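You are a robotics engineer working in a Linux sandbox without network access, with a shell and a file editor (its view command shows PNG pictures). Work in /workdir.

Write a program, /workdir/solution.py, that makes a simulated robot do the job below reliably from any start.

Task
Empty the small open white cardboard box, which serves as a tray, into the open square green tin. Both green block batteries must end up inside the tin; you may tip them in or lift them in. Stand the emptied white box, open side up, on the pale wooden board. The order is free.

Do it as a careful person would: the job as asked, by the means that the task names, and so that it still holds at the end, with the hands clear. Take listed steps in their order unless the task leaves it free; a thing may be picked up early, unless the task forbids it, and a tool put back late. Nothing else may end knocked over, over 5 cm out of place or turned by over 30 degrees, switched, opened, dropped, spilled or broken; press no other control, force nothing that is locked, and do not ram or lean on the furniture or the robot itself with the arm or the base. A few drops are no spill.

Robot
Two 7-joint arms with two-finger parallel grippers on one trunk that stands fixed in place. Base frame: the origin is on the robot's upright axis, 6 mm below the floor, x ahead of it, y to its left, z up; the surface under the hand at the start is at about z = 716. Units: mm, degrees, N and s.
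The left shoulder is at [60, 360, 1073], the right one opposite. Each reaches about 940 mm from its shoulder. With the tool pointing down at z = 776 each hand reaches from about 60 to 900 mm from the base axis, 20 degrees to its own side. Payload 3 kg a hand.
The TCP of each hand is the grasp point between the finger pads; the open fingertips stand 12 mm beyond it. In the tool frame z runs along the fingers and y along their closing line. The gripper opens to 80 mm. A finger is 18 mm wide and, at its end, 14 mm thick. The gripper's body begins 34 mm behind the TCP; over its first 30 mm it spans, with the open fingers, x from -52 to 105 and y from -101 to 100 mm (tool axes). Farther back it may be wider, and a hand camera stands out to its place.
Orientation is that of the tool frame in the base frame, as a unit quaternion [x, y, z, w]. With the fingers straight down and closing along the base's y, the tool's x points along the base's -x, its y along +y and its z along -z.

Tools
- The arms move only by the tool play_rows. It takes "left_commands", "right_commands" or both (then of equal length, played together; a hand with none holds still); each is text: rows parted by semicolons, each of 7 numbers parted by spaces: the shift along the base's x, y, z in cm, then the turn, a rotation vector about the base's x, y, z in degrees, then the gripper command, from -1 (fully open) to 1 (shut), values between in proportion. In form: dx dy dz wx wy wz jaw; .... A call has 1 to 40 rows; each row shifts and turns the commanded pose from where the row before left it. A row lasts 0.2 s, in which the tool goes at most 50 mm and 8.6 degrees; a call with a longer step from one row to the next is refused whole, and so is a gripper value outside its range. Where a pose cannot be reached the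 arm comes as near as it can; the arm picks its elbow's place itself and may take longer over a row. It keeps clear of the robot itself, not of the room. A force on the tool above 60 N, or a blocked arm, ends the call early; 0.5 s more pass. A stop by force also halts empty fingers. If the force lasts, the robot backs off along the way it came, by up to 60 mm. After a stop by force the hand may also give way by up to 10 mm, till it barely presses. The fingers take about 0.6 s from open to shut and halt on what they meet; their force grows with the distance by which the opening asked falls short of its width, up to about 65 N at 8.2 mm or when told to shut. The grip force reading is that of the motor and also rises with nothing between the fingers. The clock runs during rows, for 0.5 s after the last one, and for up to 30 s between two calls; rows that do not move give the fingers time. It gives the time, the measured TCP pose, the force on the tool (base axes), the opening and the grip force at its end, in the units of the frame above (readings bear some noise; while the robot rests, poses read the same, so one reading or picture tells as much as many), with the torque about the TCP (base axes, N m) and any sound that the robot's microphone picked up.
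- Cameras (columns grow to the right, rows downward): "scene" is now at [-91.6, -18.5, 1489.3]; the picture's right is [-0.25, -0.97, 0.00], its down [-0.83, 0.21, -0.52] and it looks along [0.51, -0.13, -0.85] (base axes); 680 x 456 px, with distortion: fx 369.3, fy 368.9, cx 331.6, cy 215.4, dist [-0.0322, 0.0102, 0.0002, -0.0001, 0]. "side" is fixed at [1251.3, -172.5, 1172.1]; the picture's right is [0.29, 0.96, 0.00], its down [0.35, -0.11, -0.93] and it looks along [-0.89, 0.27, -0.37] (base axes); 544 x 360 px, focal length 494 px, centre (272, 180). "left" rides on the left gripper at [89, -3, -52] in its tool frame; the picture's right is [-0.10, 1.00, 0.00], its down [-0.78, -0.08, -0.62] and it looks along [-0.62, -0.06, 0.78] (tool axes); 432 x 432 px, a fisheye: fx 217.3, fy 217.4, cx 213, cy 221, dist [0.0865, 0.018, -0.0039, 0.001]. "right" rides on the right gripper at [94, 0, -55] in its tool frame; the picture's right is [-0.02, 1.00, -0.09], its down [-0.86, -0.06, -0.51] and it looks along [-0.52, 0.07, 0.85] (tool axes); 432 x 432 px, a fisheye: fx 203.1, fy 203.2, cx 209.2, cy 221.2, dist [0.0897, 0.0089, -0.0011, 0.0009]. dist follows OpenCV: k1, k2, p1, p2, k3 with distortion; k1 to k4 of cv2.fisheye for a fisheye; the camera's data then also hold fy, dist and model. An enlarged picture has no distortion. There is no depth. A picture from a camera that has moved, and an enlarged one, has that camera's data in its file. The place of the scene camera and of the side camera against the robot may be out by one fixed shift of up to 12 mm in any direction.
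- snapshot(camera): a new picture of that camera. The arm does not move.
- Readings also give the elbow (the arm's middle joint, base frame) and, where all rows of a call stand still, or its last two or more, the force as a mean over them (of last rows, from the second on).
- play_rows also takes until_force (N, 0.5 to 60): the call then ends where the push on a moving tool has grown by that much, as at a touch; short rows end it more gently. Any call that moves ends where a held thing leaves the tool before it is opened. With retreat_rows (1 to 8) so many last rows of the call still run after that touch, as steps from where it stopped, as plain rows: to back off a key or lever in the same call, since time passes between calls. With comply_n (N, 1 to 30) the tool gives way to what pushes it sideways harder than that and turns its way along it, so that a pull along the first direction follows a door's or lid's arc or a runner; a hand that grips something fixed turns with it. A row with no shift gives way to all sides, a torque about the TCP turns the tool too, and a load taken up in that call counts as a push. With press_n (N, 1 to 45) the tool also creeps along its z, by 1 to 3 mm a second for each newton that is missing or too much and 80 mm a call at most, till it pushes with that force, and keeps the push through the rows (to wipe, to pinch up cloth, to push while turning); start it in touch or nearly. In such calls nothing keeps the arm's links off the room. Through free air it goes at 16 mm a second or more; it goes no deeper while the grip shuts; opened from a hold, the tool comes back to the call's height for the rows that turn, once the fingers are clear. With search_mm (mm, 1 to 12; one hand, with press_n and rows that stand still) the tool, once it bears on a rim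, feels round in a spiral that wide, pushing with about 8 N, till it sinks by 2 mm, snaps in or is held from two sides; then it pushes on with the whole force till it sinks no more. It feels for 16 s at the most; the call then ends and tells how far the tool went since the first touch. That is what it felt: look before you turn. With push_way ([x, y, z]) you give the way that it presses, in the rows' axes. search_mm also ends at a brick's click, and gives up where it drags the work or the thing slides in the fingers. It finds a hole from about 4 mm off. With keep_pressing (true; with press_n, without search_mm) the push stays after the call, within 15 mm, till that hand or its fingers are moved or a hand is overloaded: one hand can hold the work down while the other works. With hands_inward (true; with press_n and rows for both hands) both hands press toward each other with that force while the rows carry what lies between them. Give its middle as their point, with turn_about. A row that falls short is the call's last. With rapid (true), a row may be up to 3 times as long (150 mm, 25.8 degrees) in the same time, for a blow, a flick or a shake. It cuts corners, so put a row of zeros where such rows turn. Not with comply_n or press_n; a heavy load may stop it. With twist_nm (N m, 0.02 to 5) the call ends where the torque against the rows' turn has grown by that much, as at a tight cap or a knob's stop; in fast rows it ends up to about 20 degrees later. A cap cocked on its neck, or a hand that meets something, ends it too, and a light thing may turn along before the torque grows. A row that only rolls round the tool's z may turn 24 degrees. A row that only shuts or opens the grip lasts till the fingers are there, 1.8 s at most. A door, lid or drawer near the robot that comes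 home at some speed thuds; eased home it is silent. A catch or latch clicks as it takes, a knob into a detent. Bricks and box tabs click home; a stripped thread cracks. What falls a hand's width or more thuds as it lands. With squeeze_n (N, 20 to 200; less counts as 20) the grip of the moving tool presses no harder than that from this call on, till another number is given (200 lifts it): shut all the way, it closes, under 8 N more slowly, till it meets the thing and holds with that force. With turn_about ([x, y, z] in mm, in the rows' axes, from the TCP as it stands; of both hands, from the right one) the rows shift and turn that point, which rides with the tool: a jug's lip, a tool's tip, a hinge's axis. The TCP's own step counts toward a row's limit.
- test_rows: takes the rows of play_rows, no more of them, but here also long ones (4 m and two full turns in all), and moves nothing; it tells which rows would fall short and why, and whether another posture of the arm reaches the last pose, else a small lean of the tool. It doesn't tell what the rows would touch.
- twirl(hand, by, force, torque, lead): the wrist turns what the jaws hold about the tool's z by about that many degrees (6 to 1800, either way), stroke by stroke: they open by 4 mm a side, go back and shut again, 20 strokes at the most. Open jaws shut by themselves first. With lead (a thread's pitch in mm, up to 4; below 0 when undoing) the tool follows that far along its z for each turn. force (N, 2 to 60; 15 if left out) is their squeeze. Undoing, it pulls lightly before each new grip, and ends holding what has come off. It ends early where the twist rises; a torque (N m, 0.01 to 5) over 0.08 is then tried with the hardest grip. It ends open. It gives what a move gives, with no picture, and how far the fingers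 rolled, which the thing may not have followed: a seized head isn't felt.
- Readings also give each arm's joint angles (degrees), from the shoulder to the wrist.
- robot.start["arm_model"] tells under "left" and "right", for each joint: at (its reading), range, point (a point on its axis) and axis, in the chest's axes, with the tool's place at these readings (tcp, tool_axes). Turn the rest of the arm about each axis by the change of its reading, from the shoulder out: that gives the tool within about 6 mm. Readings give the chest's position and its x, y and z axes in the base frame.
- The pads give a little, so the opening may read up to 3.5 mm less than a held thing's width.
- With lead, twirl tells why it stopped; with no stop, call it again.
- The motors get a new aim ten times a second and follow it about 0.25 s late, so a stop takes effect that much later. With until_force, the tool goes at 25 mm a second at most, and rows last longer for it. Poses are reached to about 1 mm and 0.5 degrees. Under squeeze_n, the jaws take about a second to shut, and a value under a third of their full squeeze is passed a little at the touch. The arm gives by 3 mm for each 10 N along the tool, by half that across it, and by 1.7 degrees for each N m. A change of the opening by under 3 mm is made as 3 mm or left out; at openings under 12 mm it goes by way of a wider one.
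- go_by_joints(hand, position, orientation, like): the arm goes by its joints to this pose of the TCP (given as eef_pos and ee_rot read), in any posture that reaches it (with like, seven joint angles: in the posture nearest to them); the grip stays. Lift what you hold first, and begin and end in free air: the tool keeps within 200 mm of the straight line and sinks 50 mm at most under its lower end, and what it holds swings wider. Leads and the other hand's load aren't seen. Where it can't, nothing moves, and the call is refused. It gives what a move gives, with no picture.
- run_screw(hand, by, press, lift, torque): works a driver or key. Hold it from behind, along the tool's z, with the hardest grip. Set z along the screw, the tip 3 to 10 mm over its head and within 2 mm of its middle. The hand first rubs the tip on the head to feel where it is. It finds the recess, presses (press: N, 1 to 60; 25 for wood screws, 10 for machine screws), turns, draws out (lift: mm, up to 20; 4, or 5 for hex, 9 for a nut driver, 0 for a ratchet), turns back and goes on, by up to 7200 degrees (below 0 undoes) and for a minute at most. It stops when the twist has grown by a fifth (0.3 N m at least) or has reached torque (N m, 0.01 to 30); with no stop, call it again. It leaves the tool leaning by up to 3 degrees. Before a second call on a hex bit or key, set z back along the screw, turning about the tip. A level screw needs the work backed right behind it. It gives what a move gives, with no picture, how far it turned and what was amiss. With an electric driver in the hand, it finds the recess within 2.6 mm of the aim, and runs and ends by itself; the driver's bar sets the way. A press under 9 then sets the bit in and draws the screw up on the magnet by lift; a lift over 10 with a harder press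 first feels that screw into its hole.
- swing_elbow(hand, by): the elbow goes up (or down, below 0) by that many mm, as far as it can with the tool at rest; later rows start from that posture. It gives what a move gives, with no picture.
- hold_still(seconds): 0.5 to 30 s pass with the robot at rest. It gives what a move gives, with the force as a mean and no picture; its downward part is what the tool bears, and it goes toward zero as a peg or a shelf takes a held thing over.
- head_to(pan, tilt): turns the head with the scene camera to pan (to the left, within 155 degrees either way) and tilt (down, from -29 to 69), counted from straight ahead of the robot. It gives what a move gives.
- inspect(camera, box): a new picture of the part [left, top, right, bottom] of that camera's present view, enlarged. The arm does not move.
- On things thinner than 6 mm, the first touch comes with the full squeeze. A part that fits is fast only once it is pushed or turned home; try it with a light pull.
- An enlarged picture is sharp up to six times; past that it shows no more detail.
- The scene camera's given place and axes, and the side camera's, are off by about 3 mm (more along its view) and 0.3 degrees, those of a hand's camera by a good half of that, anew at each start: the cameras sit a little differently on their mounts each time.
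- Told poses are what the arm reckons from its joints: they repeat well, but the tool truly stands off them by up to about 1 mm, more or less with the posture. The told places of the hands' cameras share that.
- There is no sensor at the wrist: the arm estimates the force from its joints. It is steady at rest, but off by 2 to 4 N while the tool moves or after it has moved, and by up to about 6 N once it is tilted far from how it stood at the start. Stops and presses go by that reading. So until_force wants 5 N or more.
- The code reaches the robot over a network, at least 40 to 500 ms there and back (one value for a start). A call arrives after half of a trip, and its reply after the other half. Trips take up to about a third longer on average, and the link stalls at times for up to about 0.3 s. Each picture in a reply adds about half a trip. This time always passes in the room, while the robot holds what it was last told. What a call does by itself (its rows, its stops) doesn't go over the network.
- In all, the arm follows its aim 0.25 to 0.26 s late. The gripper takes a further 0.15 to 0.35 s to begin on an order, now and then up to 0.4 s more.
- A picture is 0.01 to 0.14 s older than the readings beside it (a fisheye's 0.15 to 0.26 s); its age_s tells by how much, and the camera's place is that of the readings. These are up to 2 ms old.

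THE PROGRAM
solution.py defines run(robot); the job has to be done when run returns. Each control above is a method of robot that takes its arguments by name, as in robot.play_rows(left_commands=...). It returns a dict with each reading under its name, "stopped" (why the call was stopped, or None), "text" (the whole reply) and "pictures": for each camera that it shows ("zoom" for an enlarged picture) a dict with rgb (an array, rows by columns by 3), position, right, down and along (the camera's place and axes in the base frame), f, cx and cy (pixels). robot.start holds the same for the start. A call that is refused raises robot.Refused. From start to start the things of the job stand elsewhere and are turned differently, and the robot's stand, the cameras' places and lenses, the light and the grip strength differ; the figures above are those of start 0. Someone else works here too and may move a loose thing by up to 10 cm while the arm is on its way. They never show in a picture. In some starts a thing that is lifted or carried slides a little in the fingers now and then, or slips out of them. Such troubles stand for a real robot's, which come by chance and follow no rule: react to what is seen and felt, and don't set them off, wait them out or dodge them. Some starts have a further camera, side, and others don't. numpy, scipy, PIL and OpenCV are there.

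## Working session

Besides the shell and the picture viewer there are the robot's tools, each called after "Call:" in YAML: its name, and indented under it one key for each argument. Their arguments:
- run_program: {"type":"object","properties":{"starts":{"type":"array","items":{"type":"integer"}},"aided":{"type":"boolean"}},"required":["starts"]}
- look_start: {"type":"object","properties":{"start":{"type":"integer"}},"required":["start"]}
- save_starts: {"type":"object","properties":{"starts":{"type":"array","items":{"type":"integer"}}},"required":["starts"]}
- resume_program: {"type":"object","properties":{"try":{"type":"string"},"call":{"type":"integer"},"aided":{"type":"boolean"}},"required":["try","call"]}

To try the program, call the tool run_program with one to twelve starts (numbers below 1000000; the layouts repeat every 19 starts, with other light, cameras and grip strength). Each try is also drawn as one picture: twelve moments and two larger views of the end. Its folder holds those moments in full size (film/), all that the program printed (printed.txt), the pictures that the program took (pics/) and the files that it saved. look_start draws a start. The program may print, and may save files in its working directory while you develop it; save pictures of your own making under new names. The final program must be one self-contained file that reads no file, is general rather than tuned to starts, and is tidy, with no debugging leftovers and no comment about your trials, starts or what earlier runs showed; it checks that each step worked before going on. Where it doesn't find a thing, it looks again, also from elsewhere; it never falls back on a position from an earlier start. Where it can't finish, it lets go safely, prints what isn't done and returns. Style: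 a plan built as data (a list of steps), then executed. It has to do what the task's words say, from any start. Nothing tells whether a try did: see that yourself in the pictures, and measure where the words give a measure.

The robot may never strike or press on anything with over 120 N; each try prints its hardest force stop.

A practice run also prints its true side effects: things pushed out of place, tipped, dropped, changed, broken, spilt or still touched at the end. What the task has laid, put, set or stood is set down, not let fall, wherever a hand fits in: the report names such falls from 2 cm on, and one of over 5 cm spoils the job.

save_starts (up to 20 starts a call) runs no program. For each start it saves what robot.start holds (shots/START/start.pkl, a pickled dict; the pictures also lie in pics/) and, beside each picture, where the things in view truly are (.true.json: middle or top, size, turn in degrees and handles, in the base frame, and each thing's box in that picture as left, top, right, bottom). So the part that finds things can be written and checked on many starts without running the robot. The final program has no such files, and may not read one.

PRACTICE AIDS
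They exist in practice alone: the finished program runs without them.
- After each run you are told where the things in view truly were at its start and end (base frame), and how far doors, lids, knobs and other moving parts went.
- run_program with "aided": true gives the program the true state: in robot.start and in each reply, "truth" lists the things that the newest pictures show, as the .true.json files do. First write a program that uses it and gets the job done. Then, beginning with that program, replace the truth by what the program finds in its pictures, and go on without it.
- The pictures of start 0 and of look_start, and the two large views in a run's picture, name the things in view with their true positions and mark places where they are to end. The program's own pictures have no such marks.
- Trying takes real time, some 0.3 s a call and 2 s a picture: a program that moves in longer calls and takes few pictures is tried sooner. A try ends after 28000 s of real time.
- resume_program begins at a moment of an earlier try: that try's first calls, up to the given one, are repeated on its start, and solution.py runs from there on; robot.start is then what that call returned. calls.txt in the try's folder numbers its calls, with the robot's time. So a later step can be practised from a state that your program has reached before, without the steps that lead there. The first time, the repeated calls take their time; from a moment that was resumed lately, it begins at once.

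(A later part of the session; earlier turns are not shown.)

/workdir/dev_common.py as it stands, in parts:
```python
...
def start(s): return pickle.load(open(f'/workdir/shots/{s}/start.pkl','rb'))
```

View /workdir/pics/m0.png

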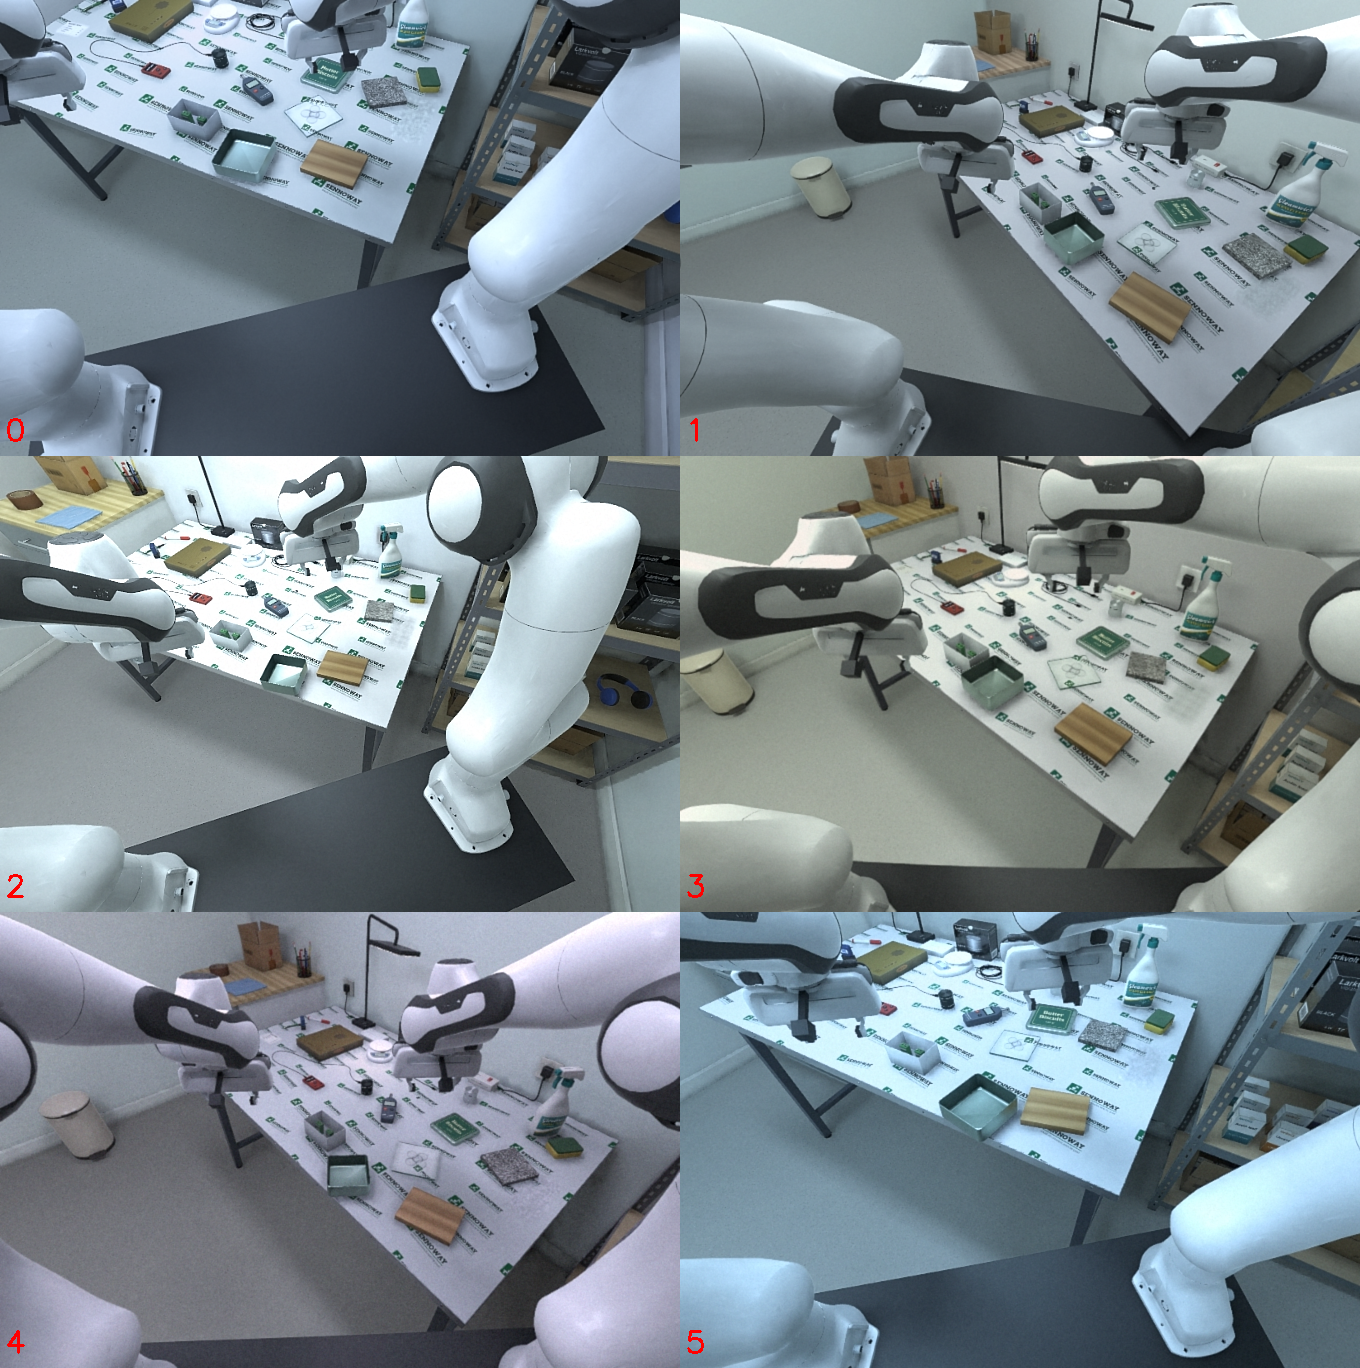

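View /workdir/pics/m1.png

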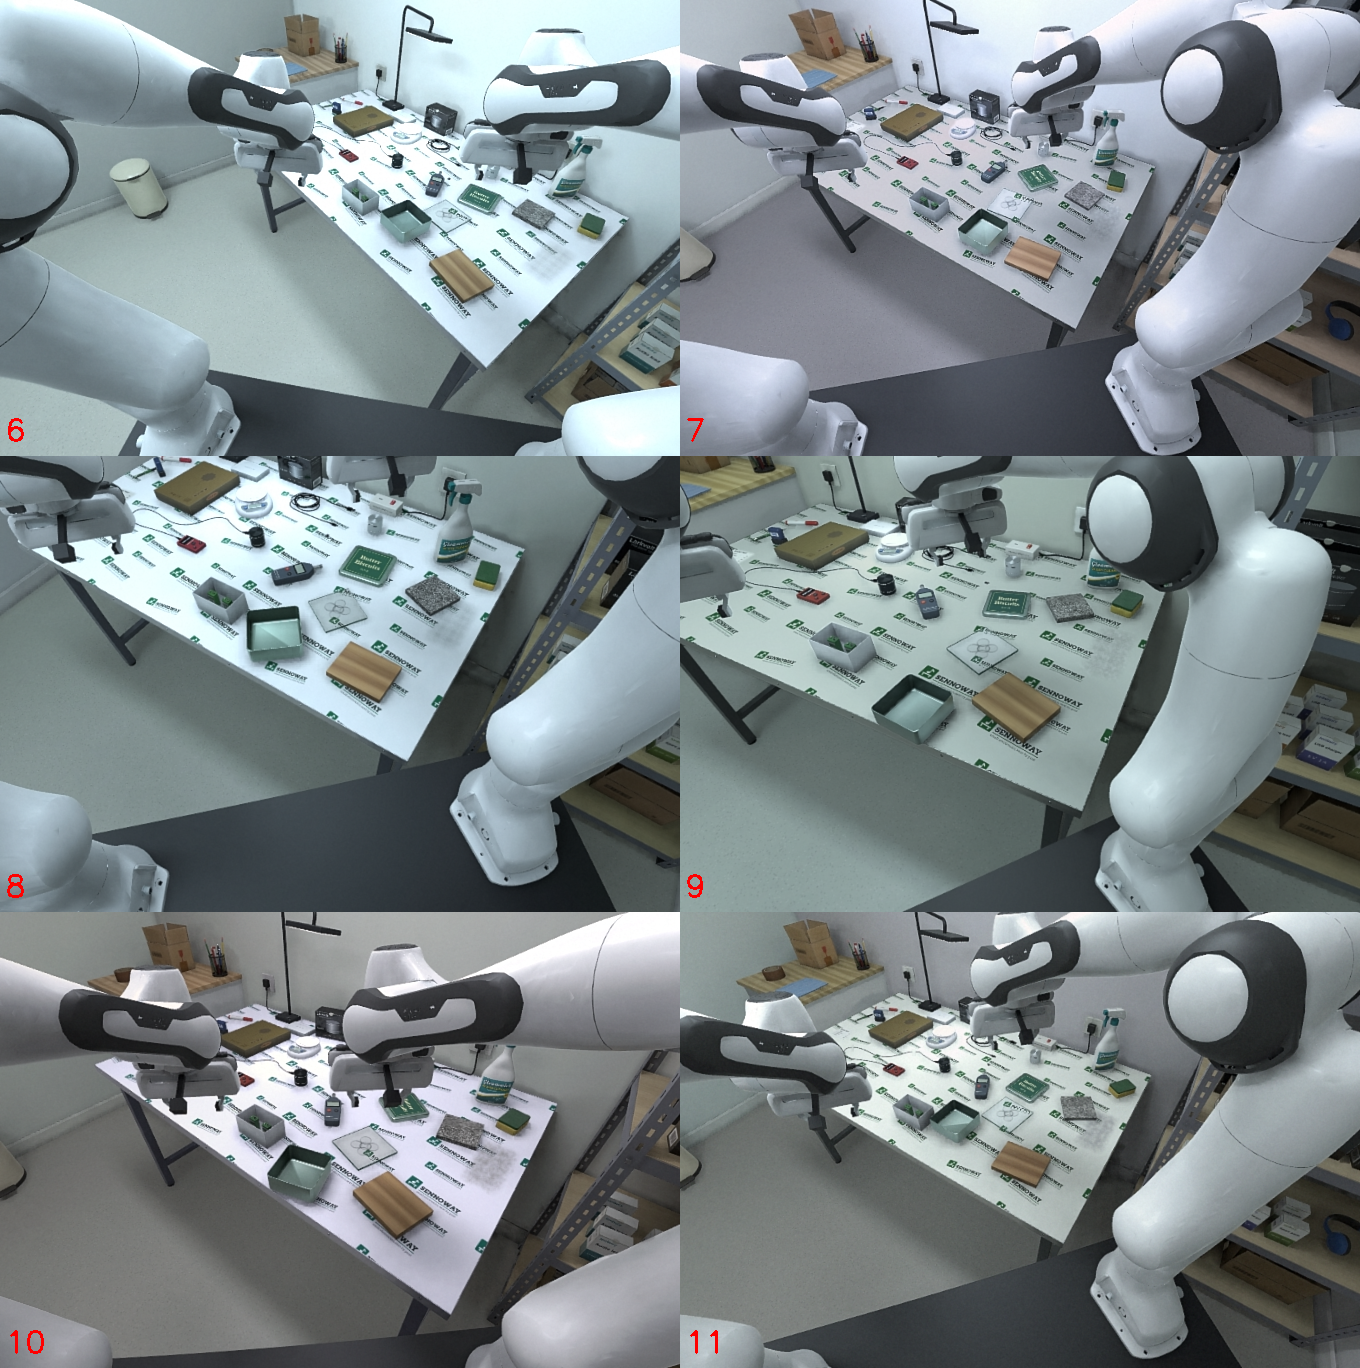

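View /workdir/pics/m2.png

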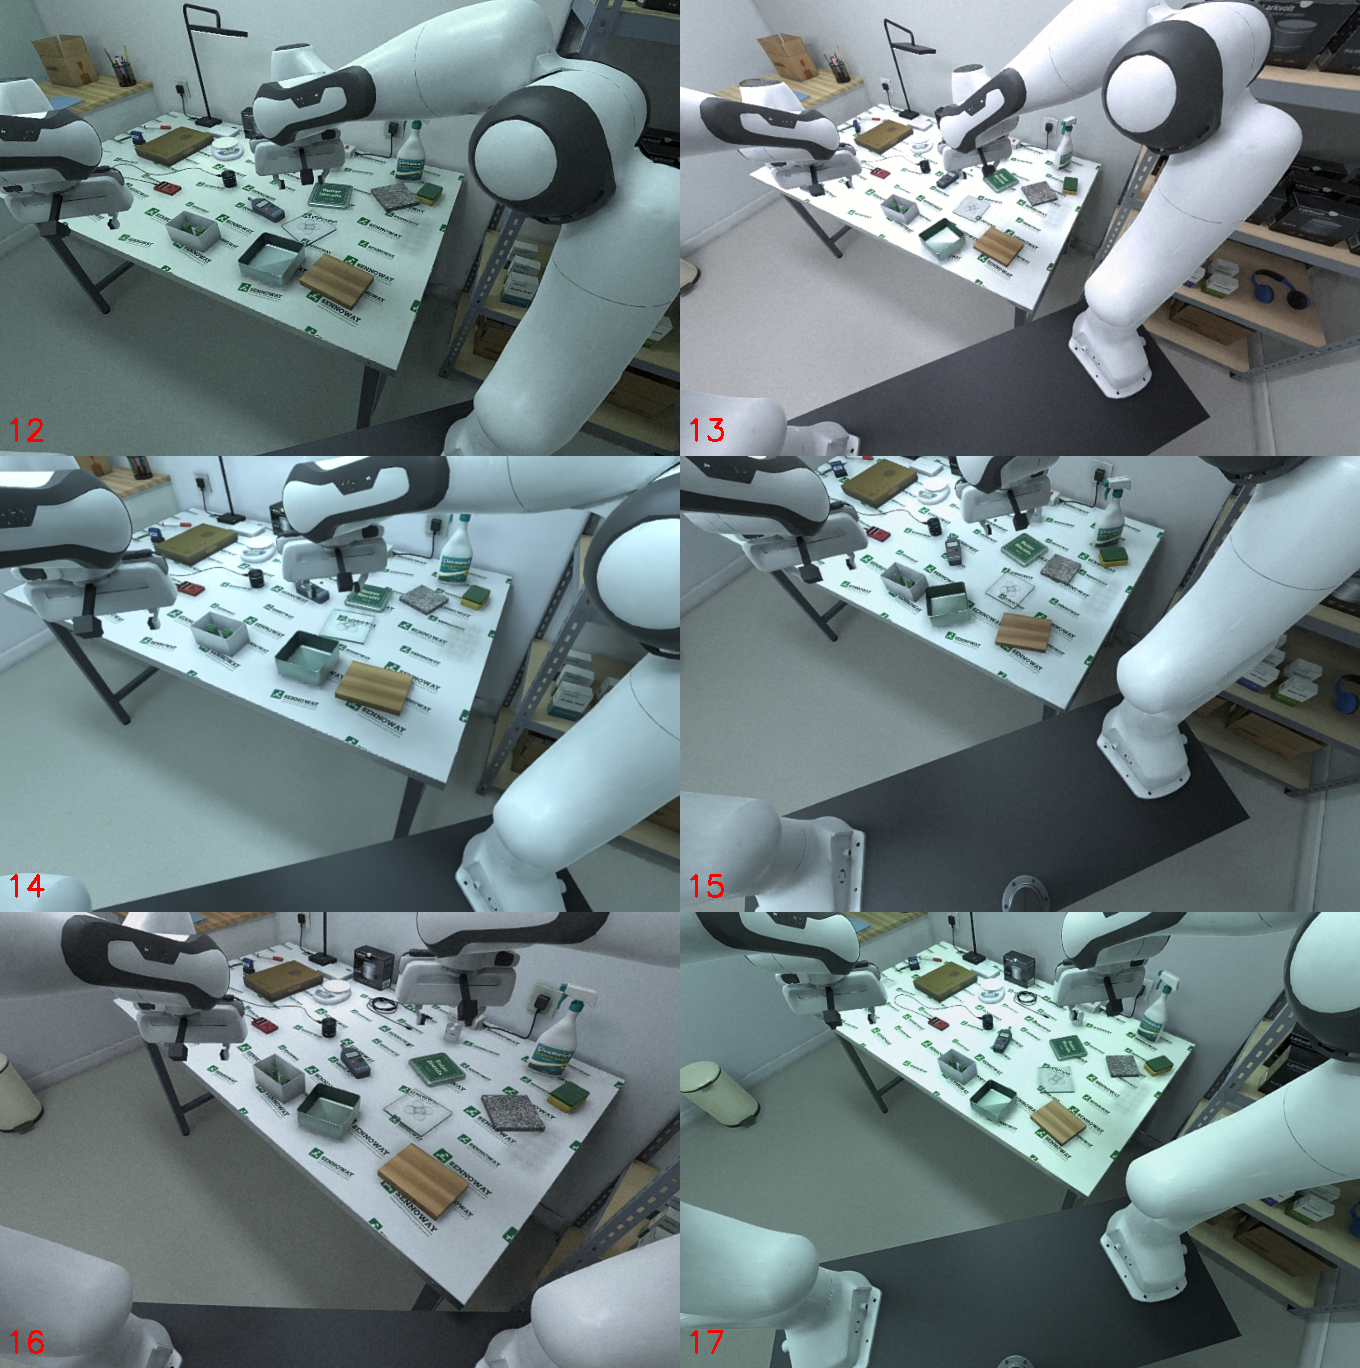

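```bash
cd /workdir; cat > solution.py <<'E'
import numpy as np, pickle, time
from scipy.spatial.transform import Rotation as Rot
def rows(p0,R0,p1,R1,jaw,step=40,turn=7):
    d=np.array(p1)-p0; w=np.degrees(Rot.from_matrix(R1@R0.T).as_rotvec())
    n=max(1,int(np.ceil(max(np.linalg.norm(d)/step,np.linalg.norm(w)/turn))))
    return ';'.join(' '.join('%.4f'%v for v in [*(d/n/10),*(w/n),jaw]) for _ in range(n))
def down(yaw): return Rot.from_euler('z',yaw,degrees=True).as_matrix()@np.diag([-1.,1,-1])
def run(robot):
    r=robot.start
    print(r['truth'])
    T={t['name']:t for t in (r['truth']['things'] if isinstance(r['truth'],dict) else r['truth'])}
    c=r['pictures']['scene']
    def pix(c,P):
        v=np.array(P)-c['position']; return c['cx']+c['f']*(v@c['right'])/(v@c['along']),c['cy']+c['f']*(v@c['down'])/(v@c['along'])
    for name,h in(('inner box',40),('biscuit tin',130)):
        u,v=pix(c,T[name]['centre'])
        z=robot.inspect(camera='scene',box=[int(u-h),int(v-h*.7),int(u+h),int(v+h*.7)])
        print(z['text']); print({k:{a:(b if a!='rgb' else b.shape) for a,b in p.items()} for k,p in z['pictures'].items()}, list(z))
    b=np.array(T['inner box']['centre'])
    def go(h,p,R,jaw=-1,**k):
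        nonlocal r
        s=rows(np.array(r[h+'_eef_pos']),Rot.from_quat(r[h+'_ee_rot']).as_matrix(),p,R,jaw)
        t=robot.test_rows(**{h+'_commands':s}); print('TEST',{k:v for k,v in t.items() if k not in('truth',)})
        r=robot.play_rows(**{h+'_commands':s},**k)
        print('want',p); print(r['text'],list(r['pictures']))
    go('left',b+[0,0,150],down(0))
    z=robot.snapshot(camera='left'); print(z['text'])
    z=robot.inspect(camera='left',box=[116,100,316,300]);print(z['text']); print({k:{a:(b if a!='rgb' else b.shape) for a,b in p.items()} for k,p in z['pictures'].items()})
    go('left',b+[0,0,80],down(52),0.3)
    z=robot.snapshot(camera='left')
    z=robot.inspect(camera='left',box=[66,90,366,390]);print({k:{a:(b if a!='rgb' else b.shape) for a,b in p.items()} for k,p in z['pictures'].items()})
    u,v=pix(robot.start['pictures']['side'],b+[0,0,70])
    robot.inspect(camera='side',box=[int(u-80),int(v-80),int(u+80),int(v+80)])
    print(robot.test_rows(left_commands='5 0 0 0 0 0 0;5 0 0 0 0 0 0;5 0 0 0 0 0 0')['text'])
    t=np.array(T['biscuit tin']['centre'])
    go('right',[450,-350,1000],down(0))
    go('left',t+[40,0,200],down(0))
    z=robot.snapshot(camera='left')
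    z=robot.inspect(camera='left',box=[30,30,400,330]);print({k:{a:(b if a!='rgb' else b.shape) for a,b in p.items()} for k,p in z['pictures'].items()})
E
```

```text
(no output)
```

Call:
run_program:
  starts: [0]
  aided: true

```text
start 0: the program ran to its end; ended at 18 s after 18 calls; force stops 0; side effects: none; picture: runs/002_start0/film.png
truly, at the start (base frame, mm): block battery middle [773.0, 184.0, 742.0], turned -128.0 degrees; biscuit tin middle [595.0, 43.0, 739.0], turned -121.0 degrees; block battery middle [741.0, 143.0, 742.0], turned -128.0 degrees; inner box middle [757.0, 164.0, 745.0], turned -128.0 degrees; pine board top top [521.0, -182.0, 734.0], turned -38.0 degrees; pine board middle [521.0, -182.0, 725.0], turned -38.0 degrees; glass plate middle [719.0, -169.0, 719.0], turned -159.0 degrees; granite tile middle [760.0, -400.0, 724.0], turned -93.0 degrees; biscuit tin lid middle [886.0, -254.0, 722.0], turned -132.0 degrees; sound meter middle [870.0, -18.0, 728.0], turned -64.0 degrees
truly, at the end (base frame, mm): block battery middle [773.0, 184.0, 742.0], turned -128.0 degrees; biscuit tin middle [595.0, 43.0, 739.0], turned -121.0 degrees; block battery middle [741.0, 143.0, 742.0], turned -128.0 degrees; inner box middle [757.0, 164.0, 745.0], turned -128.0 degrees; pine board top top [521.0, -182.0, 734.0], turned -38.0 degrees; sound meter power button middle [841.0, -19.0, 741.0], slid to -0.0 (shut 0.0, open 1.0); sound meter hold button middle [850.0, -40.0, 741.0], slid to -0.0 (shut 0.0, open 1.0); sound meter middle [870.0, -18.0, 728.0], turned -64.0 degrees; glass plate middle [719.0, -169.0, 719.0], turned -159.0 degrees; pine board middle [521.0, -182.0, 725.0], turned -38.0 degrees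; granite tile middle [760.0, -400.0, 724.0], turned -93.0 degrees; black speaker middle [1028.0, 70.0, 740.0], turned -113.0 degrees; biscuit tin lid middle [886.0, -254.0, 722.0], turned -132.0 degrees
truly, parts that move: sound meter hold button slides from 0 (shut) to 1 (open) mm: -0 at the start, -0 to -0 on the way, -0 at the end; sound meter power button slides from 0 (shut) to 1 (open) mm: -0 at the start, -0 to -0 on the way, -0 at the end; music player minus button slides from 0 (shut) to 1 (open) mm: -0 at the start, -0 to -0 on the way, -0 at the end; music player plus button slides from 0 (shut) to 1 (open) mm: -0 at the start, -0 to -0 on the way, -0 at the end; music player play button slides from 0 (shut) to 1 (open) mm: -0 at the start, -0 to -0 on the way, -0 at the end; black speaker card slot slides from 0 (shut) to 0 (open) mm: 0 at the start, 0 to 0 on the way, 0 at the end
n': array([703.8,  93. , 876. ]), 'right': array([-0.7186,  0.6954, -0.001 ]), 'down': array([0.5451, 0.5642, 0.6202]), 'along': array([ 0.4319,  0.445 , -0.7845]), 'f': 231.2, 'cx': 210.1, 'cy': 181.3, 'age_s': 0.219, 'rgb': (432, 432, 3)}}
left hand would fall short: row 2, 3 (row 2: the arm is stretched; short by 15.0 mm and 0.0 degrees; no clear posture reaches the last pose from here)
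TEST {'stopped': None, 'text': 'every row is in reach', 'every row is in reach': '', 'pictures': {}}
want [450, -350, 1000]
clock: 13.3
left_eef_pos: [758.4, 165.0, 824.5]
left_ee_rot: [-0.435, 0.9, 0.0, -0.001]
left_wrist_force: [1.4, -0.2, -3.2]
left_moment: [0.09, 0.13, 0.06]
left_opening: 27.6
left_grasp_force: 0.1
left_joint angles: [18.8, 48.8, -4.1, 82.0, 4.2, 49.4, 65.0]
left_elbow: [338.0, 272.0, 1219.0]
right_eef_pos: [450.2, -349.9, 999.2]
right_ee_rot: [-0.001, 1.0, 0.002, 0.001]
right_wrist_force: [1.3, 1.5, 0.8]
right_moment: [-0.24, 0.27, 0.02]
right_opening: 80.0
right_grasp_force: 0.1
right_joint angles: [5.7, -22.0, -4.4, 153.1, -1.9, 48.8, 2.9]
right_elbow: [18.9, -371.0, 1397.0]
right joints allow a turn about the tool's z of: [160.0, -250.0]
chest position: [0.1, -0.0, 1073.1]
chest axes: [[1.0, -0.0001, -0.0002], [0.0001, 1.0, -0.0001], [0.0002, 0.0001, 1.0]]
head pan, tilt: [-14.3, 58.4] []
TEST {'stopped': None, 'text': 'every row is in reach', 'every row is in reach': '', 'pictures': {}}
want [635.  43. 939.]
clock: 16.2
left_eef_pos: [634.0, 43.0, 938.8]
left_ee_rot: [-0.004, 1.0, 0.0, 0.003]
left_wrist_force: [1.8, -0.7, -2.6]
left_moment: [0.06, 0.14, -0.01]
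left_opening: 79.8
left_grasp_force: 0.1
left_joint angles: [22.7, 26.6, 7.0, 102.0, -4.3, 51.5, 32.1]
left_elbow: [254.3, 268.0, 1319.1]
right_eef_pos: [450.1, -349.9, 999.3]
right_ee_rot: [0.0, 1.0, 0.0, -0.001]
right_wrist_force: [0.2, 0.3, 1.4]
right_moment: [-0.16, 0.08, 0.04]
right_opening: 80.0
right_grasp_force: 0.0
right_joint angles: [5.7, -21.9, -4.3, 153.0, -2.1, 49.0, 3.1]
right_elbow: [19.0, -369.9, 1397.1]
left joints allow a turn about the tool's z of: [270.0, -120.0]
chest position: [0.0, -0.0, 1073.1]
chest axes: [[1.0, 0.0, -0.0001], [0.0, 1.0, -0.0001], [0.0001, 0.0001, 1.0]]
head pan, tilt: [-14.3, 58.4] []
{'zoom': {'position': array([545.,  40., 990.]), 'right': array([8.800e-02, 9.961e-01, 8.000e-04]), 'down': array([ 0.7767, -0.0691,  0.6262]), 'along': array([ 0.6238, -0.0545, -0.7797]), 'f': 162.2, 'cx': 212.2, 'cy': 274.3, 'age_s': 0.238, 'rgb': (432, 432, 3)}}
```

```bash
cd /workdir/runs/002_start0; ls . pics film; cat calls.txt | cut -c1-150; grep -n "zoom" printed.txt | cut -c1-900; sed -n 2,3p printed.txt | cut -c1-400; python3 -c "
import cv2,glob,numpy as np
fs=sorted(glob.glob('pics/*.png'));print([(f,cv2.imread(f).shape) for f in fs])
"
```

```text
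.:
calls.txt
film
film.png
pics
printed.txt
solution.py

film:
00_0s.png
01_0s.png
02_5s.png
03_5s.png
04_5s.png
05_11s.png
06_11s.png
07_16s.png
08_16s.png
09_16s.png
10_18s.png
11_18s.png

pics:
000_left.json
000_left.png
000_right.json
000_right.png
000_scene.json
000_scene.png
000_side.json
000_side.png
001_zoom.json
001_zoom.png
002_zoom.json
002_zoom.png
005_left.json
005_left.png
006_zoom.json
006_zoom.png
010_left.json
010_left.png
011_zoom.json
011_zoom.png
012_zoom.json
012_zoom.png
020_left.json
020_left.png
021_zoom.json
021_zoom.png
1 0.3 s inspect
2 0.9 s inspect
3 1.6 s test_rows
4 4.1 s play_rows
5 4.5 s snapshot
6 5.2 s inspect
7 5.9 s test_rows
8 8.4 s play_rows
9 8.9 s snapshot
10 9.5 s inspect
11 10.2 s inspect
12 10.8 s test_rows
13 11.3 s test_rows
14 13.3 s play_rows
15 13.7 s test_rows
16 16.2 s play_rows
17 16.6 s snapshot
18 17.2 s inspect
3:{'zoom': {'position': array([ -91.6,  -18.5, 1489.3]), 'right': array([-0.2473, -0.9689,  0.    ]), 'down': array([-0.8254,  0.2107, -0.5238]), 'along': array([ 0.5075, -0.1295, -0.8519]), 'f': 2946.0, 'cx': 1446.0, 'cy': 1011.7, 'age_s': 0.111, 'rgb': (455, 680, 3)}} ['stopped', 'text', '7.98 times; it has an f, cx and cy of its own', 'truth', 'pictures']
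5:{'zoom': {'position': array([ -91.6,  -18.5, 1489.3]), 'right': array([-0.2473, -0.9689,  0.    ]), 'down': array([-0.8254,  0.2106, -0.5238]), 'along': array([ 0.5075, -0.1295, -0.8519]), 'f': 911.0, 'cx': 557.1, 'cy': 381.7, 'age_s': 0.094, 'rgb': (455, 680, 3)}} ['stopped', 'text', '2.47 times; it has an f, cx and cy of its own', 'truth', 'pictures']
31:{'zoom': {'position': array([667. , 161.3, 946.3]), 'right': array([0.0974, 0.9953, 0.0011]), 'down': array([ 0.7781, -0.0769,  0.6234]), 'along': array([ 0.6205, -0.0599, -0.7819]), 'f': 409.7, 'cx': 208.5, 'cy': 265.3, 'age_s': 0.215, 'rgb': (432, 432, 3)}}
55:{'zoom': {'position': array([703.8,  93. , 876. ]), 'right': array([-0.7186,  0.6954, -0.001 ]), 'down': array([0.5451, 0.5642, 0.6202]), 'along': array([ 0.4319,  0.445 , -0.7845]), 'f': 231.2, 'cx': 210.1, 'cy': 181.3, 'age_s': 0.219, 'rgb': (432, 432, 3)}}
103:{'zoom': {'position': array([545.,  40., 990.]), 'right': array([8.800e-02, 9.961e-01, 8.000e-04]), 'down': array([ 0.7767, -0.0691,  0.6262]), 'along': array([ 0.6238, -0.0545, -0.7797]), 'f': 162.2, 'cx': 212.2, 'cy': 274.3, 'age_s': 0.238, 'rgb': (432, 432, 3)}}
7.98 times; it has an f, cx and cy of its own
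{'zoom': {'position': array([ -91.6,  -18.5, 1489.3]), 'right': array([-0.2473, -0.9689,  0.    ]), 'down': array([-0.8254,  0.2107, -0.5238]), 'along': array([ 0.5075, -0.1295, -0.8519]), 'f': 2946.0, 'cx': 1446.0, 'cy': 1011.7, 'age_s': 0.111, 'rgb': (455, 680, 3)}} ['stopped', 'text', '7.98 times; it has an f, cx and cy of its own', 'truth', 'pictures']
[('pics/000_left.png', (432, 432, 3)), ('pics/000_right.png', (432, 432, 3)), ('pics/000_scene.png', (456, 680, 3)), ('pics/000_side.png', (360, 544, 3)), ('pics/001_zoom.png', (455, 680, 3)), ('pics/002_zoom.png', (455, 680, 3)), ('pics/005_left.png', (432, 432, 3)), ('pics/006_zoom.png', (432, 432, 3)), ('pics/010_left.png', (432, 432, 3)), ('pics/011_zoom.png', (432, 432, 3)), ('pics/012_zoom.png', (360, 544, 3)), ('pics/020_left.png', (432, 432, 3)), ('pics/021_zoom.png', (432, 432, 3))]
```

```bash
cd /workdir; cat > mont.py <<'E'
import cv2,numpy as np,sys
def mont(ims,out,W=1360):
    rows=[];cur=[];w=0
    for i in ims:
        if w+i.shape[1]>W and cur: rows.append(cur);cur=[];w=0
        cur.append(i);w+=i.shape[1]
    rows.append(cur)
    R=[]
    Wm=max(sum(i.shape[1] for i in r) for r in rows)
    for r in rows:
        h=max(i.shape[0] for i in r)
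        x=np.hstack([np.pad(i,((0,h-i.shape[0]),(0,0),(0,0))) for i in r])
        R.append(np.pad(x,((0,0),(0,Wm-x.shape[1]),(0,0))))
    cv2.imwrite(out,np.vstack(R))
if __name__=='__main__':
    mont([cv2.imread(f) for f in sys.argv[2:]],sys.argv[1])
E
cd runs/002_start0/pics; python3 /workdir/mont.py /workdir/pics/a.png 001_zoom.png 002_zoom.png 005_left.png 006_zoom.png 010_left.png 011_zoom.png 020_left.png 021_zoom.png 012_zoom.png
```

```text
(no output)
```

View /workdir/pics/a.png

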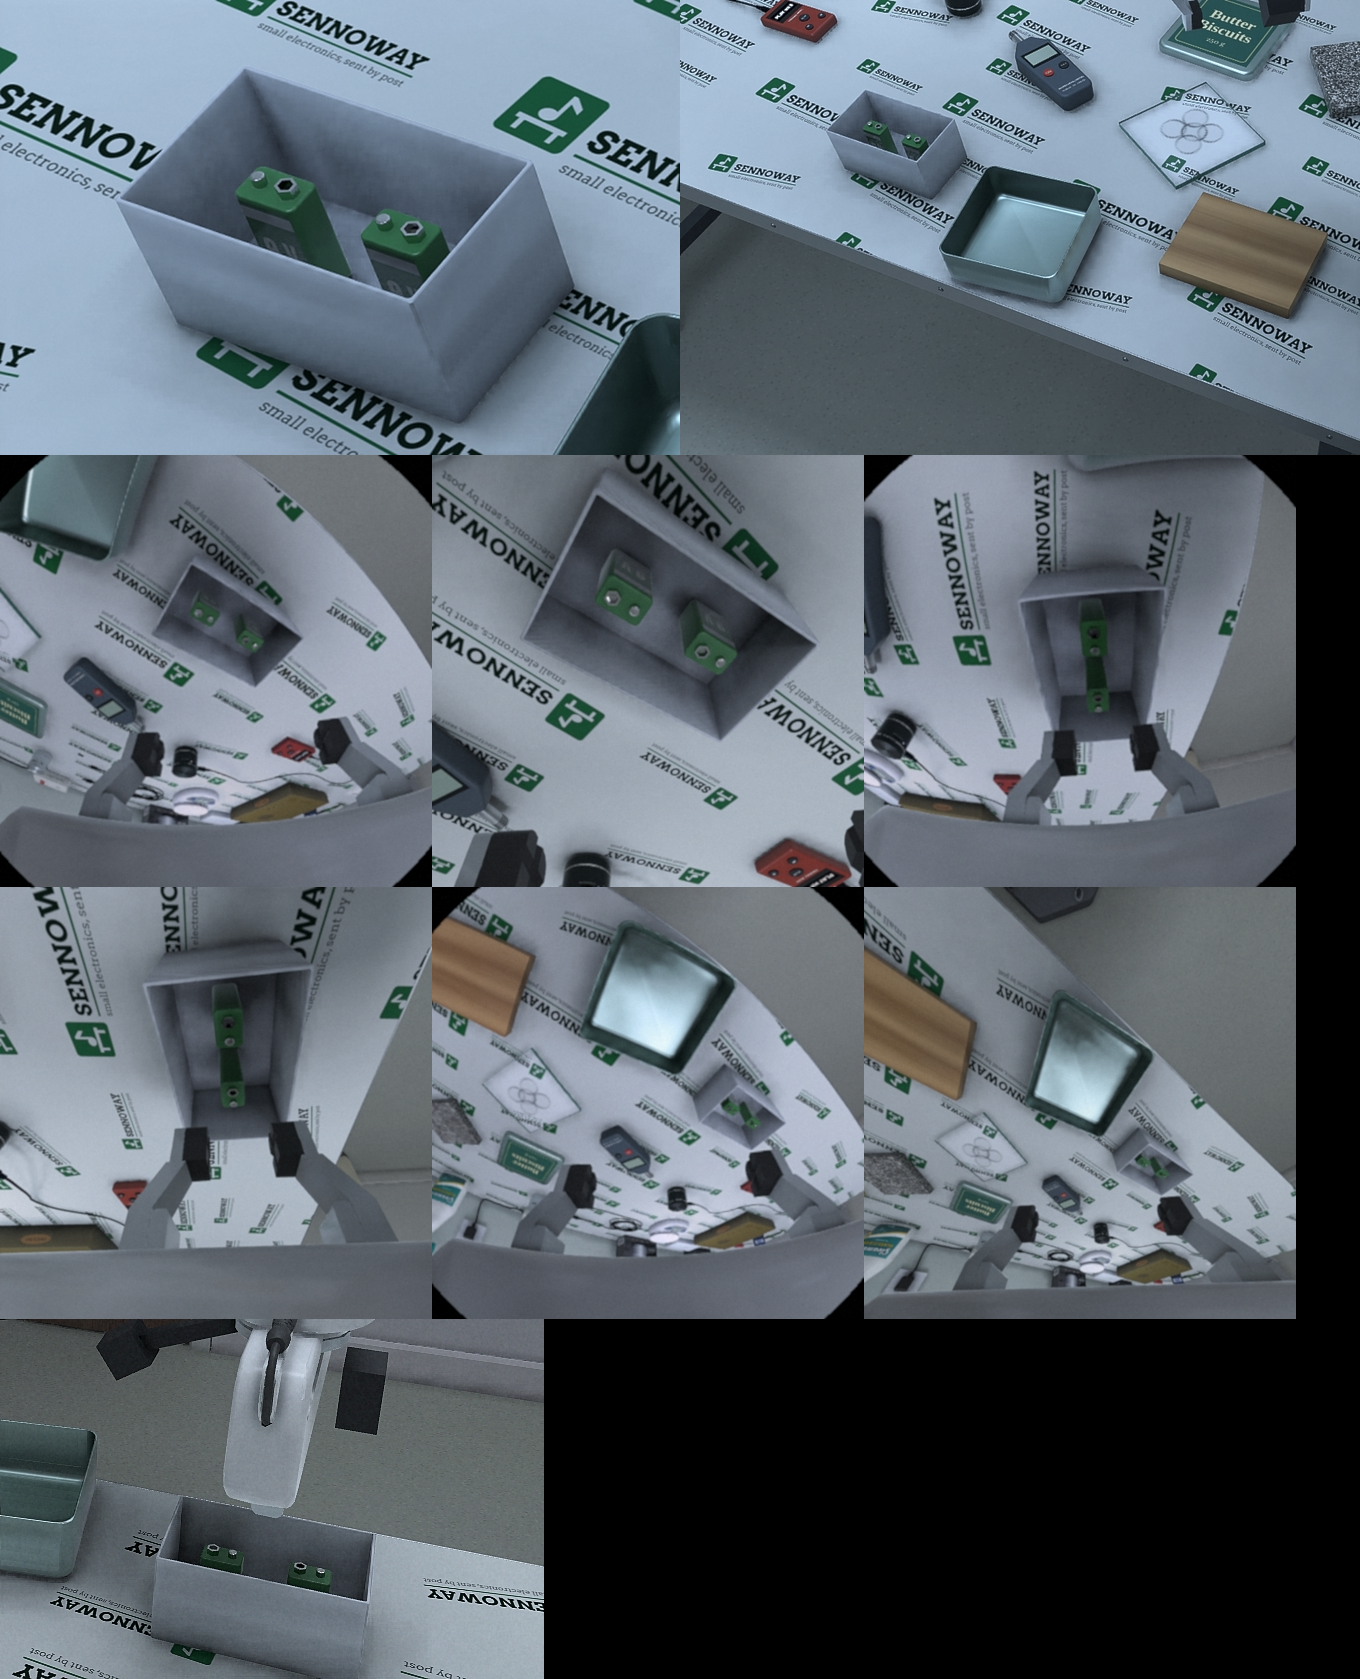

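```bash
cd /workdir; cat > solution.py <<'E'
import numpy as np, pickle, time
from scipy.spatial.transform import Rotation as Rot
def rows(p0,R0,p1,R1,jaw,step=40,turn=7):
    d=np.array(p1)-p0; w=np.degrees(Rot.from_matrix(R1@R0.T).as_rotvec())
    n=max(1,int(np.ceil(max(np.linalg.norm(d)/step,np.linalg.norm(w)/turn))))
    return ';'.join(' '.join('%.4f'%v for v in [*(d/n/10),*(w/n),jaw]) for _ in range(n))
def down(yaw): return Rot.from_euler('z',yaw,degrees=True).as_matrix()@np.diag([-1.,1,-1])
def run(robot):
    r=robot.start
    def pix(c,P):
        v=np.array(P)-c['position']; return c['cx']+c['f']*(v@c['right'])/(v@c['along']),c['cy']+c['f']*(v@c['down'])/(v@c['along'])
    def go(h,p,R,jaw=-1,**k):
        nonlocal r
        s=rows(np.array(r[h+'_eef_pos']),Rot.from_quat(r[h+'_ee_rot']).as_matrix(),p,R,jaw)
        r=robot.play_rows(**{h+'_commands':s},**k)
        print('want',p,r[h+'_eef_pos'],r['stopped'])
    c=robot.start['pictures']['side']
    p=np.array([600,100,1130.])
    v=c['position']-p; yaw=np.degrees(np.arctan2(v[1],v[0]))
    out=[]
    for y in (yaw,yaw+90):
        go('left',p,down(y),0.25)
        go('left',p,down(y),0.25)
        go('left',p,down(y),0.25)
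        r=robot.play_rows(left_commands='0 0 0 0 0 0 0.25'); print(r['left_eef_pos'])
        r=robot.play_rows(left_commands='0 0 0 0 0 0 0.25'); print(r['left_eef_pos'])
        u,v=pix(c,p+[0,0,50])
        z=robot.inspect(camera='side',box=[int(u-90),int(v-60),int(u+90),int(v+60)])
        out.append((z['pictures']['zoom'],r['left_eef_pos'],r['left_ee_rot']))
        z=robot.snapshot(camera='side')
        out.append((z['pictures']['side'],r['left_eef_pos'],r['left_ee_rot']))
    pickle.dump(out,open('hand.pkl','wb'))
E
```

```text
(no output)
```

Call:
run_program:
  starts: [0]
  aided: true

```text
start 0: the program crashed; ended at 8 s after 6 calls; force stops 0; side effects: none; picture: runs/003_start0/film.png
truly, at the start (base frame, mm): block battery middle [773.0, 184.0, 742.0], turned -128.0 degrees; biscuit tin middle [595.0, 43.0, 739.0], turned -121.0 degrees; block battery middle [741.0, 143.0, 742.0], turned -128.0 degrees; inner box middle [757.0, 164.0, 745.0], turned -128.0 degrees; pine board top top [521.0, -182.0, 734.0], turned -38.0 degrees; pine board middle [521.0, -182.0, 725.0], turned -38.0 degrees; glass plate middle [719.0, -169.0, 719.0], turned -159.0 degrees; granite tile middle [760.0, -400.0, 724.0], turned -93.0 degrees; biscuit tin lid middle [886.0, -254.0, 722.0], turned -132.0 degrees; sound meter middle [870.0, -18.0, 728.0], turned -64.0 degrees
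truly, at the end (base frame, mm): block battery middle [773.0, 184.0, 742.0], turned -128.0 degrees; biscuit tin middle [595.0, 43.0, 739.0], turned -121.0 degrees; block battery middle [741.0, 143.0, 742.0], turned -128.0 degrees; inner box middle [757.0, 164.0, 745.0], turned -128.0 degrees; pine board top top [521.0, -182.0, 734.0], turned -38.0 degrees; pine board middle [521.0, -182.0, 725.0], turned -38.0 degrees; glass plate middle [719.0, -169.0, 719.0], turned -159.0 degrees; granite tile middle [760.0, -400.0, 724.0], turned -93.0 degrees; biscuit tin lid middle [886.0, -254.0, 722.0], turned -132.0 degrees; sound meter middle [870.0, -18.0, 728.0], turned -64.0 degrees
want [ 600.  100. 1130.] [600.0, 99.7, 1130.0] None
want [ 600.  100. 1130.] [600.2, 100.0, 1130.1] None
want [ 600.  100. 1130.] [600.4, 100.5, 1130.4] None
[600.3, 100.4, 1130.3]
[600.3, 100.4, 1130.3]
Traceback (most recent call last):
  File "solution.py", line 28, in run
    z=robot.inspect(camera='side',box=[int(u-90),int(v-60),int(u+90),int(v+60)])
Refused: -82 is not a number from 0 to 360
```

```bash
cd /workdir; ls runs runs/003*; python3 -c "
import pickle,cv2,numpy as np,glob
from mont import mont
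from scipy.spatial.transform import Rotation as Rot
o=pickle.load(open(glob.glob('runs/003*/**/hand.pkl',recursive=True)[0],'rb'))
ims=[]
for k,(c,p,q) in enumerate(o):
    if k%2: continue
    R=Rot.from_quat(q).as_matrix(); ax=R[:,1] if k<2 else R[:,0]
    s=2.8
    a,b=np.meshgrid(np.arange(680)/s-120,np.arange(450)/s-135)
    P=np.array(p)+a[...,None]*ax+b[...,None]*R[:,2]-c['position']
    u=c['cx']+c['f']*(P@c['right'])/(P@c['along']);v=c['cy']+c['f']*(P@c['down'])/(P@c['along'])
    im=cv2.remap(c['rgb'][:,:,::-1].copy(),u.astype('f'),v.astype('f'),1)
    for x in range(-120,121,10):
        for z in range(-130,30,10): cv2.circle(im,(int((x+120)*s),int((z+135)*s)),2 if x%50==0 and z%50==0 else 1,(0,0,255),-1)
    ims.append(im)
mont(ims,'pics/a.png')
"
```

```text
runs:
002_start0
003_start0

runs/003_start0:
calls.txt
film
film.png
pics
printed.txt
solution.pyTraceback (most recent call last):
  File "<string>", line 5, in <module>
    o=pickle.load(open(glob.glob('runs/003*/**/hand.pkl',recursive=True)[0],'rb'))
                       ~~~~~~~~~~~~~~~~~~~~~~~~~~~~~~~~~~~~~~~~~~~~~~~~~^^^
IndexError: list index out of range
```

View /workdir/pics/a.png

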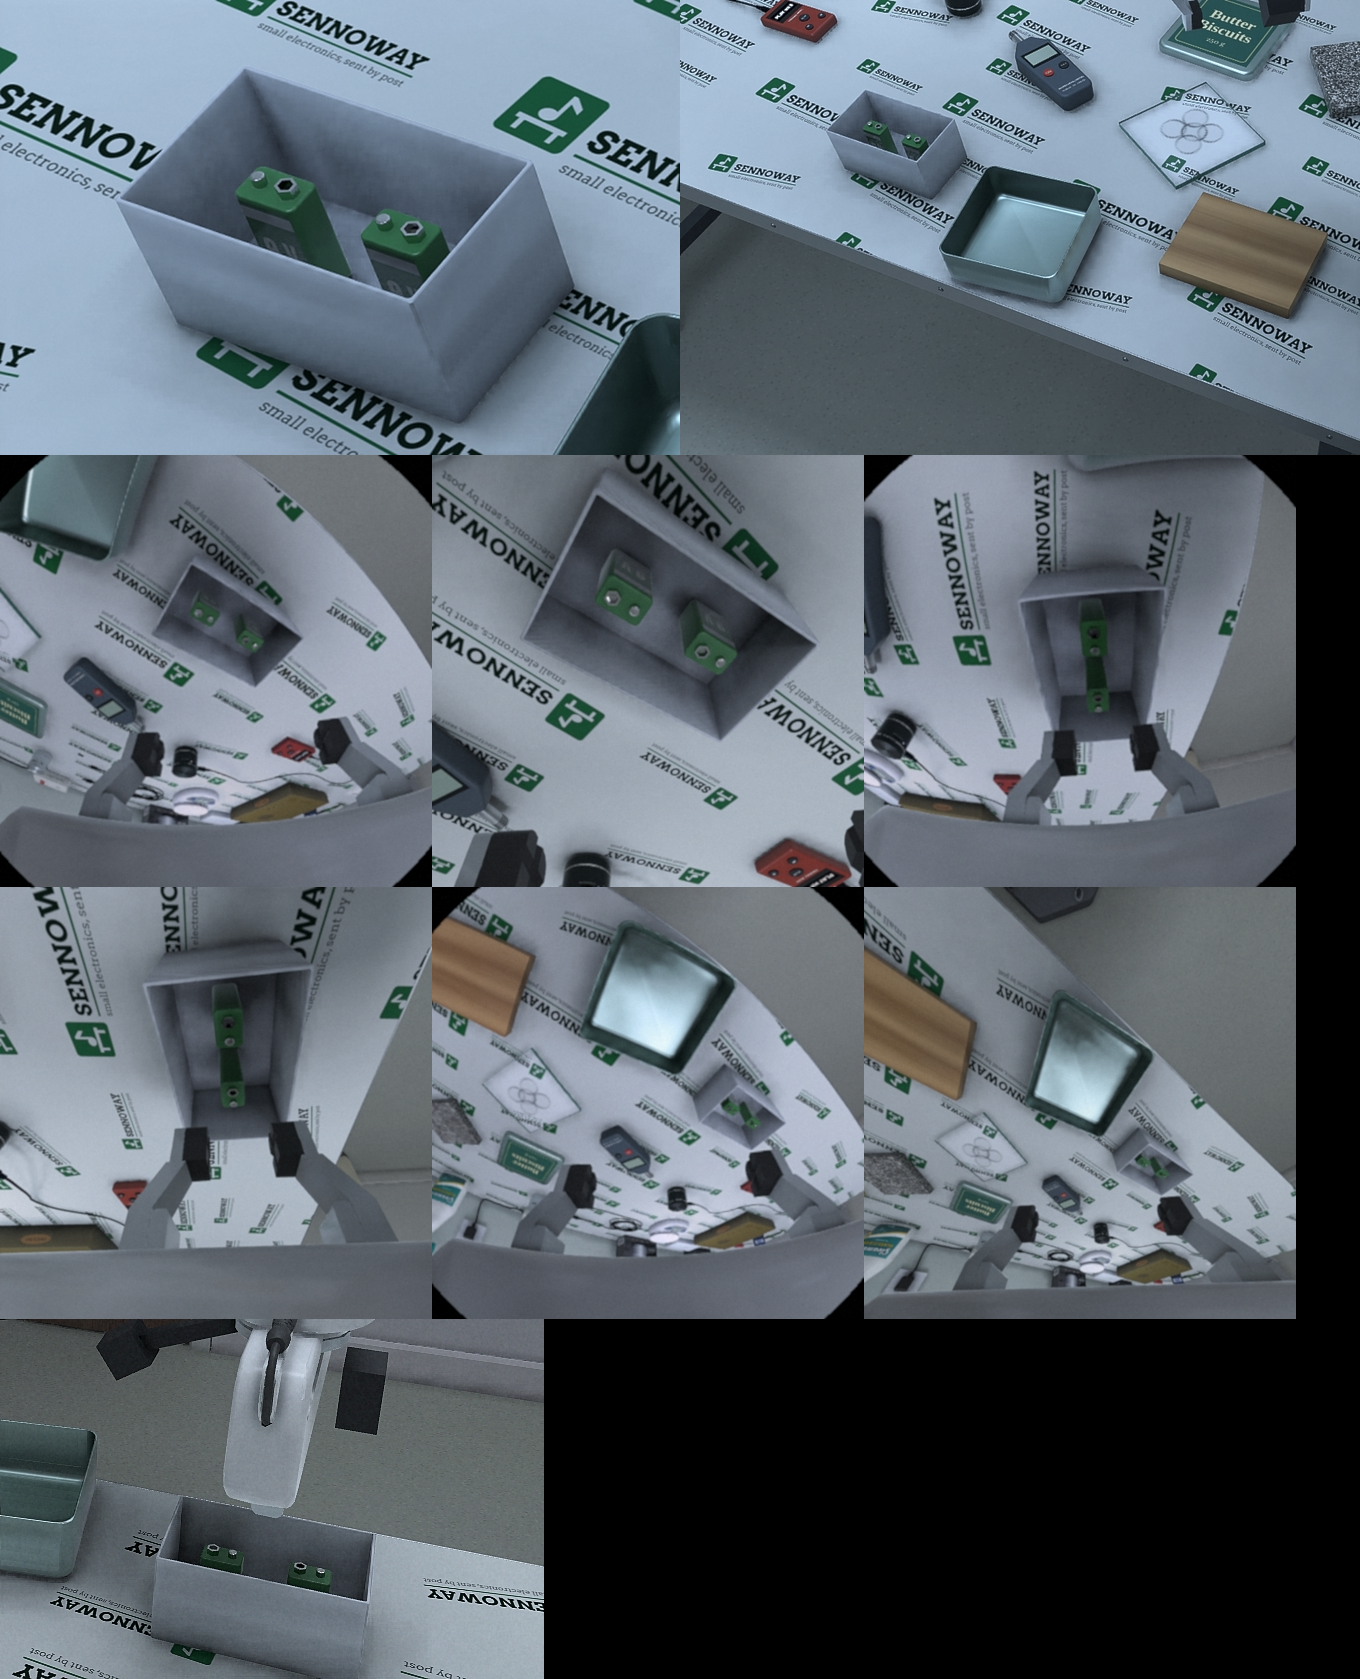

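```bash
cd /workdir; rm pics/a.png; python3 - <<'E'
s=open('solution.py').read()
s=s.replace("p=np.array([600,100,1130.])","p=np.array([600,100,950.])")
s=s.replace("    out=[]\n","    out=[]\n    el=np.arctan2(v[2],np.hypot(*v[:2])); ax=np.cross(v,[0,0,1]); Q=Rot.from_rotvec(ax/np.linalg.norm(ax)*el).as_matrix()\n")
s=s.replace("p,down(y)","p,Q@down(y)")
open('solution.py','w').write(s)
E
```

```text
(no output)
```

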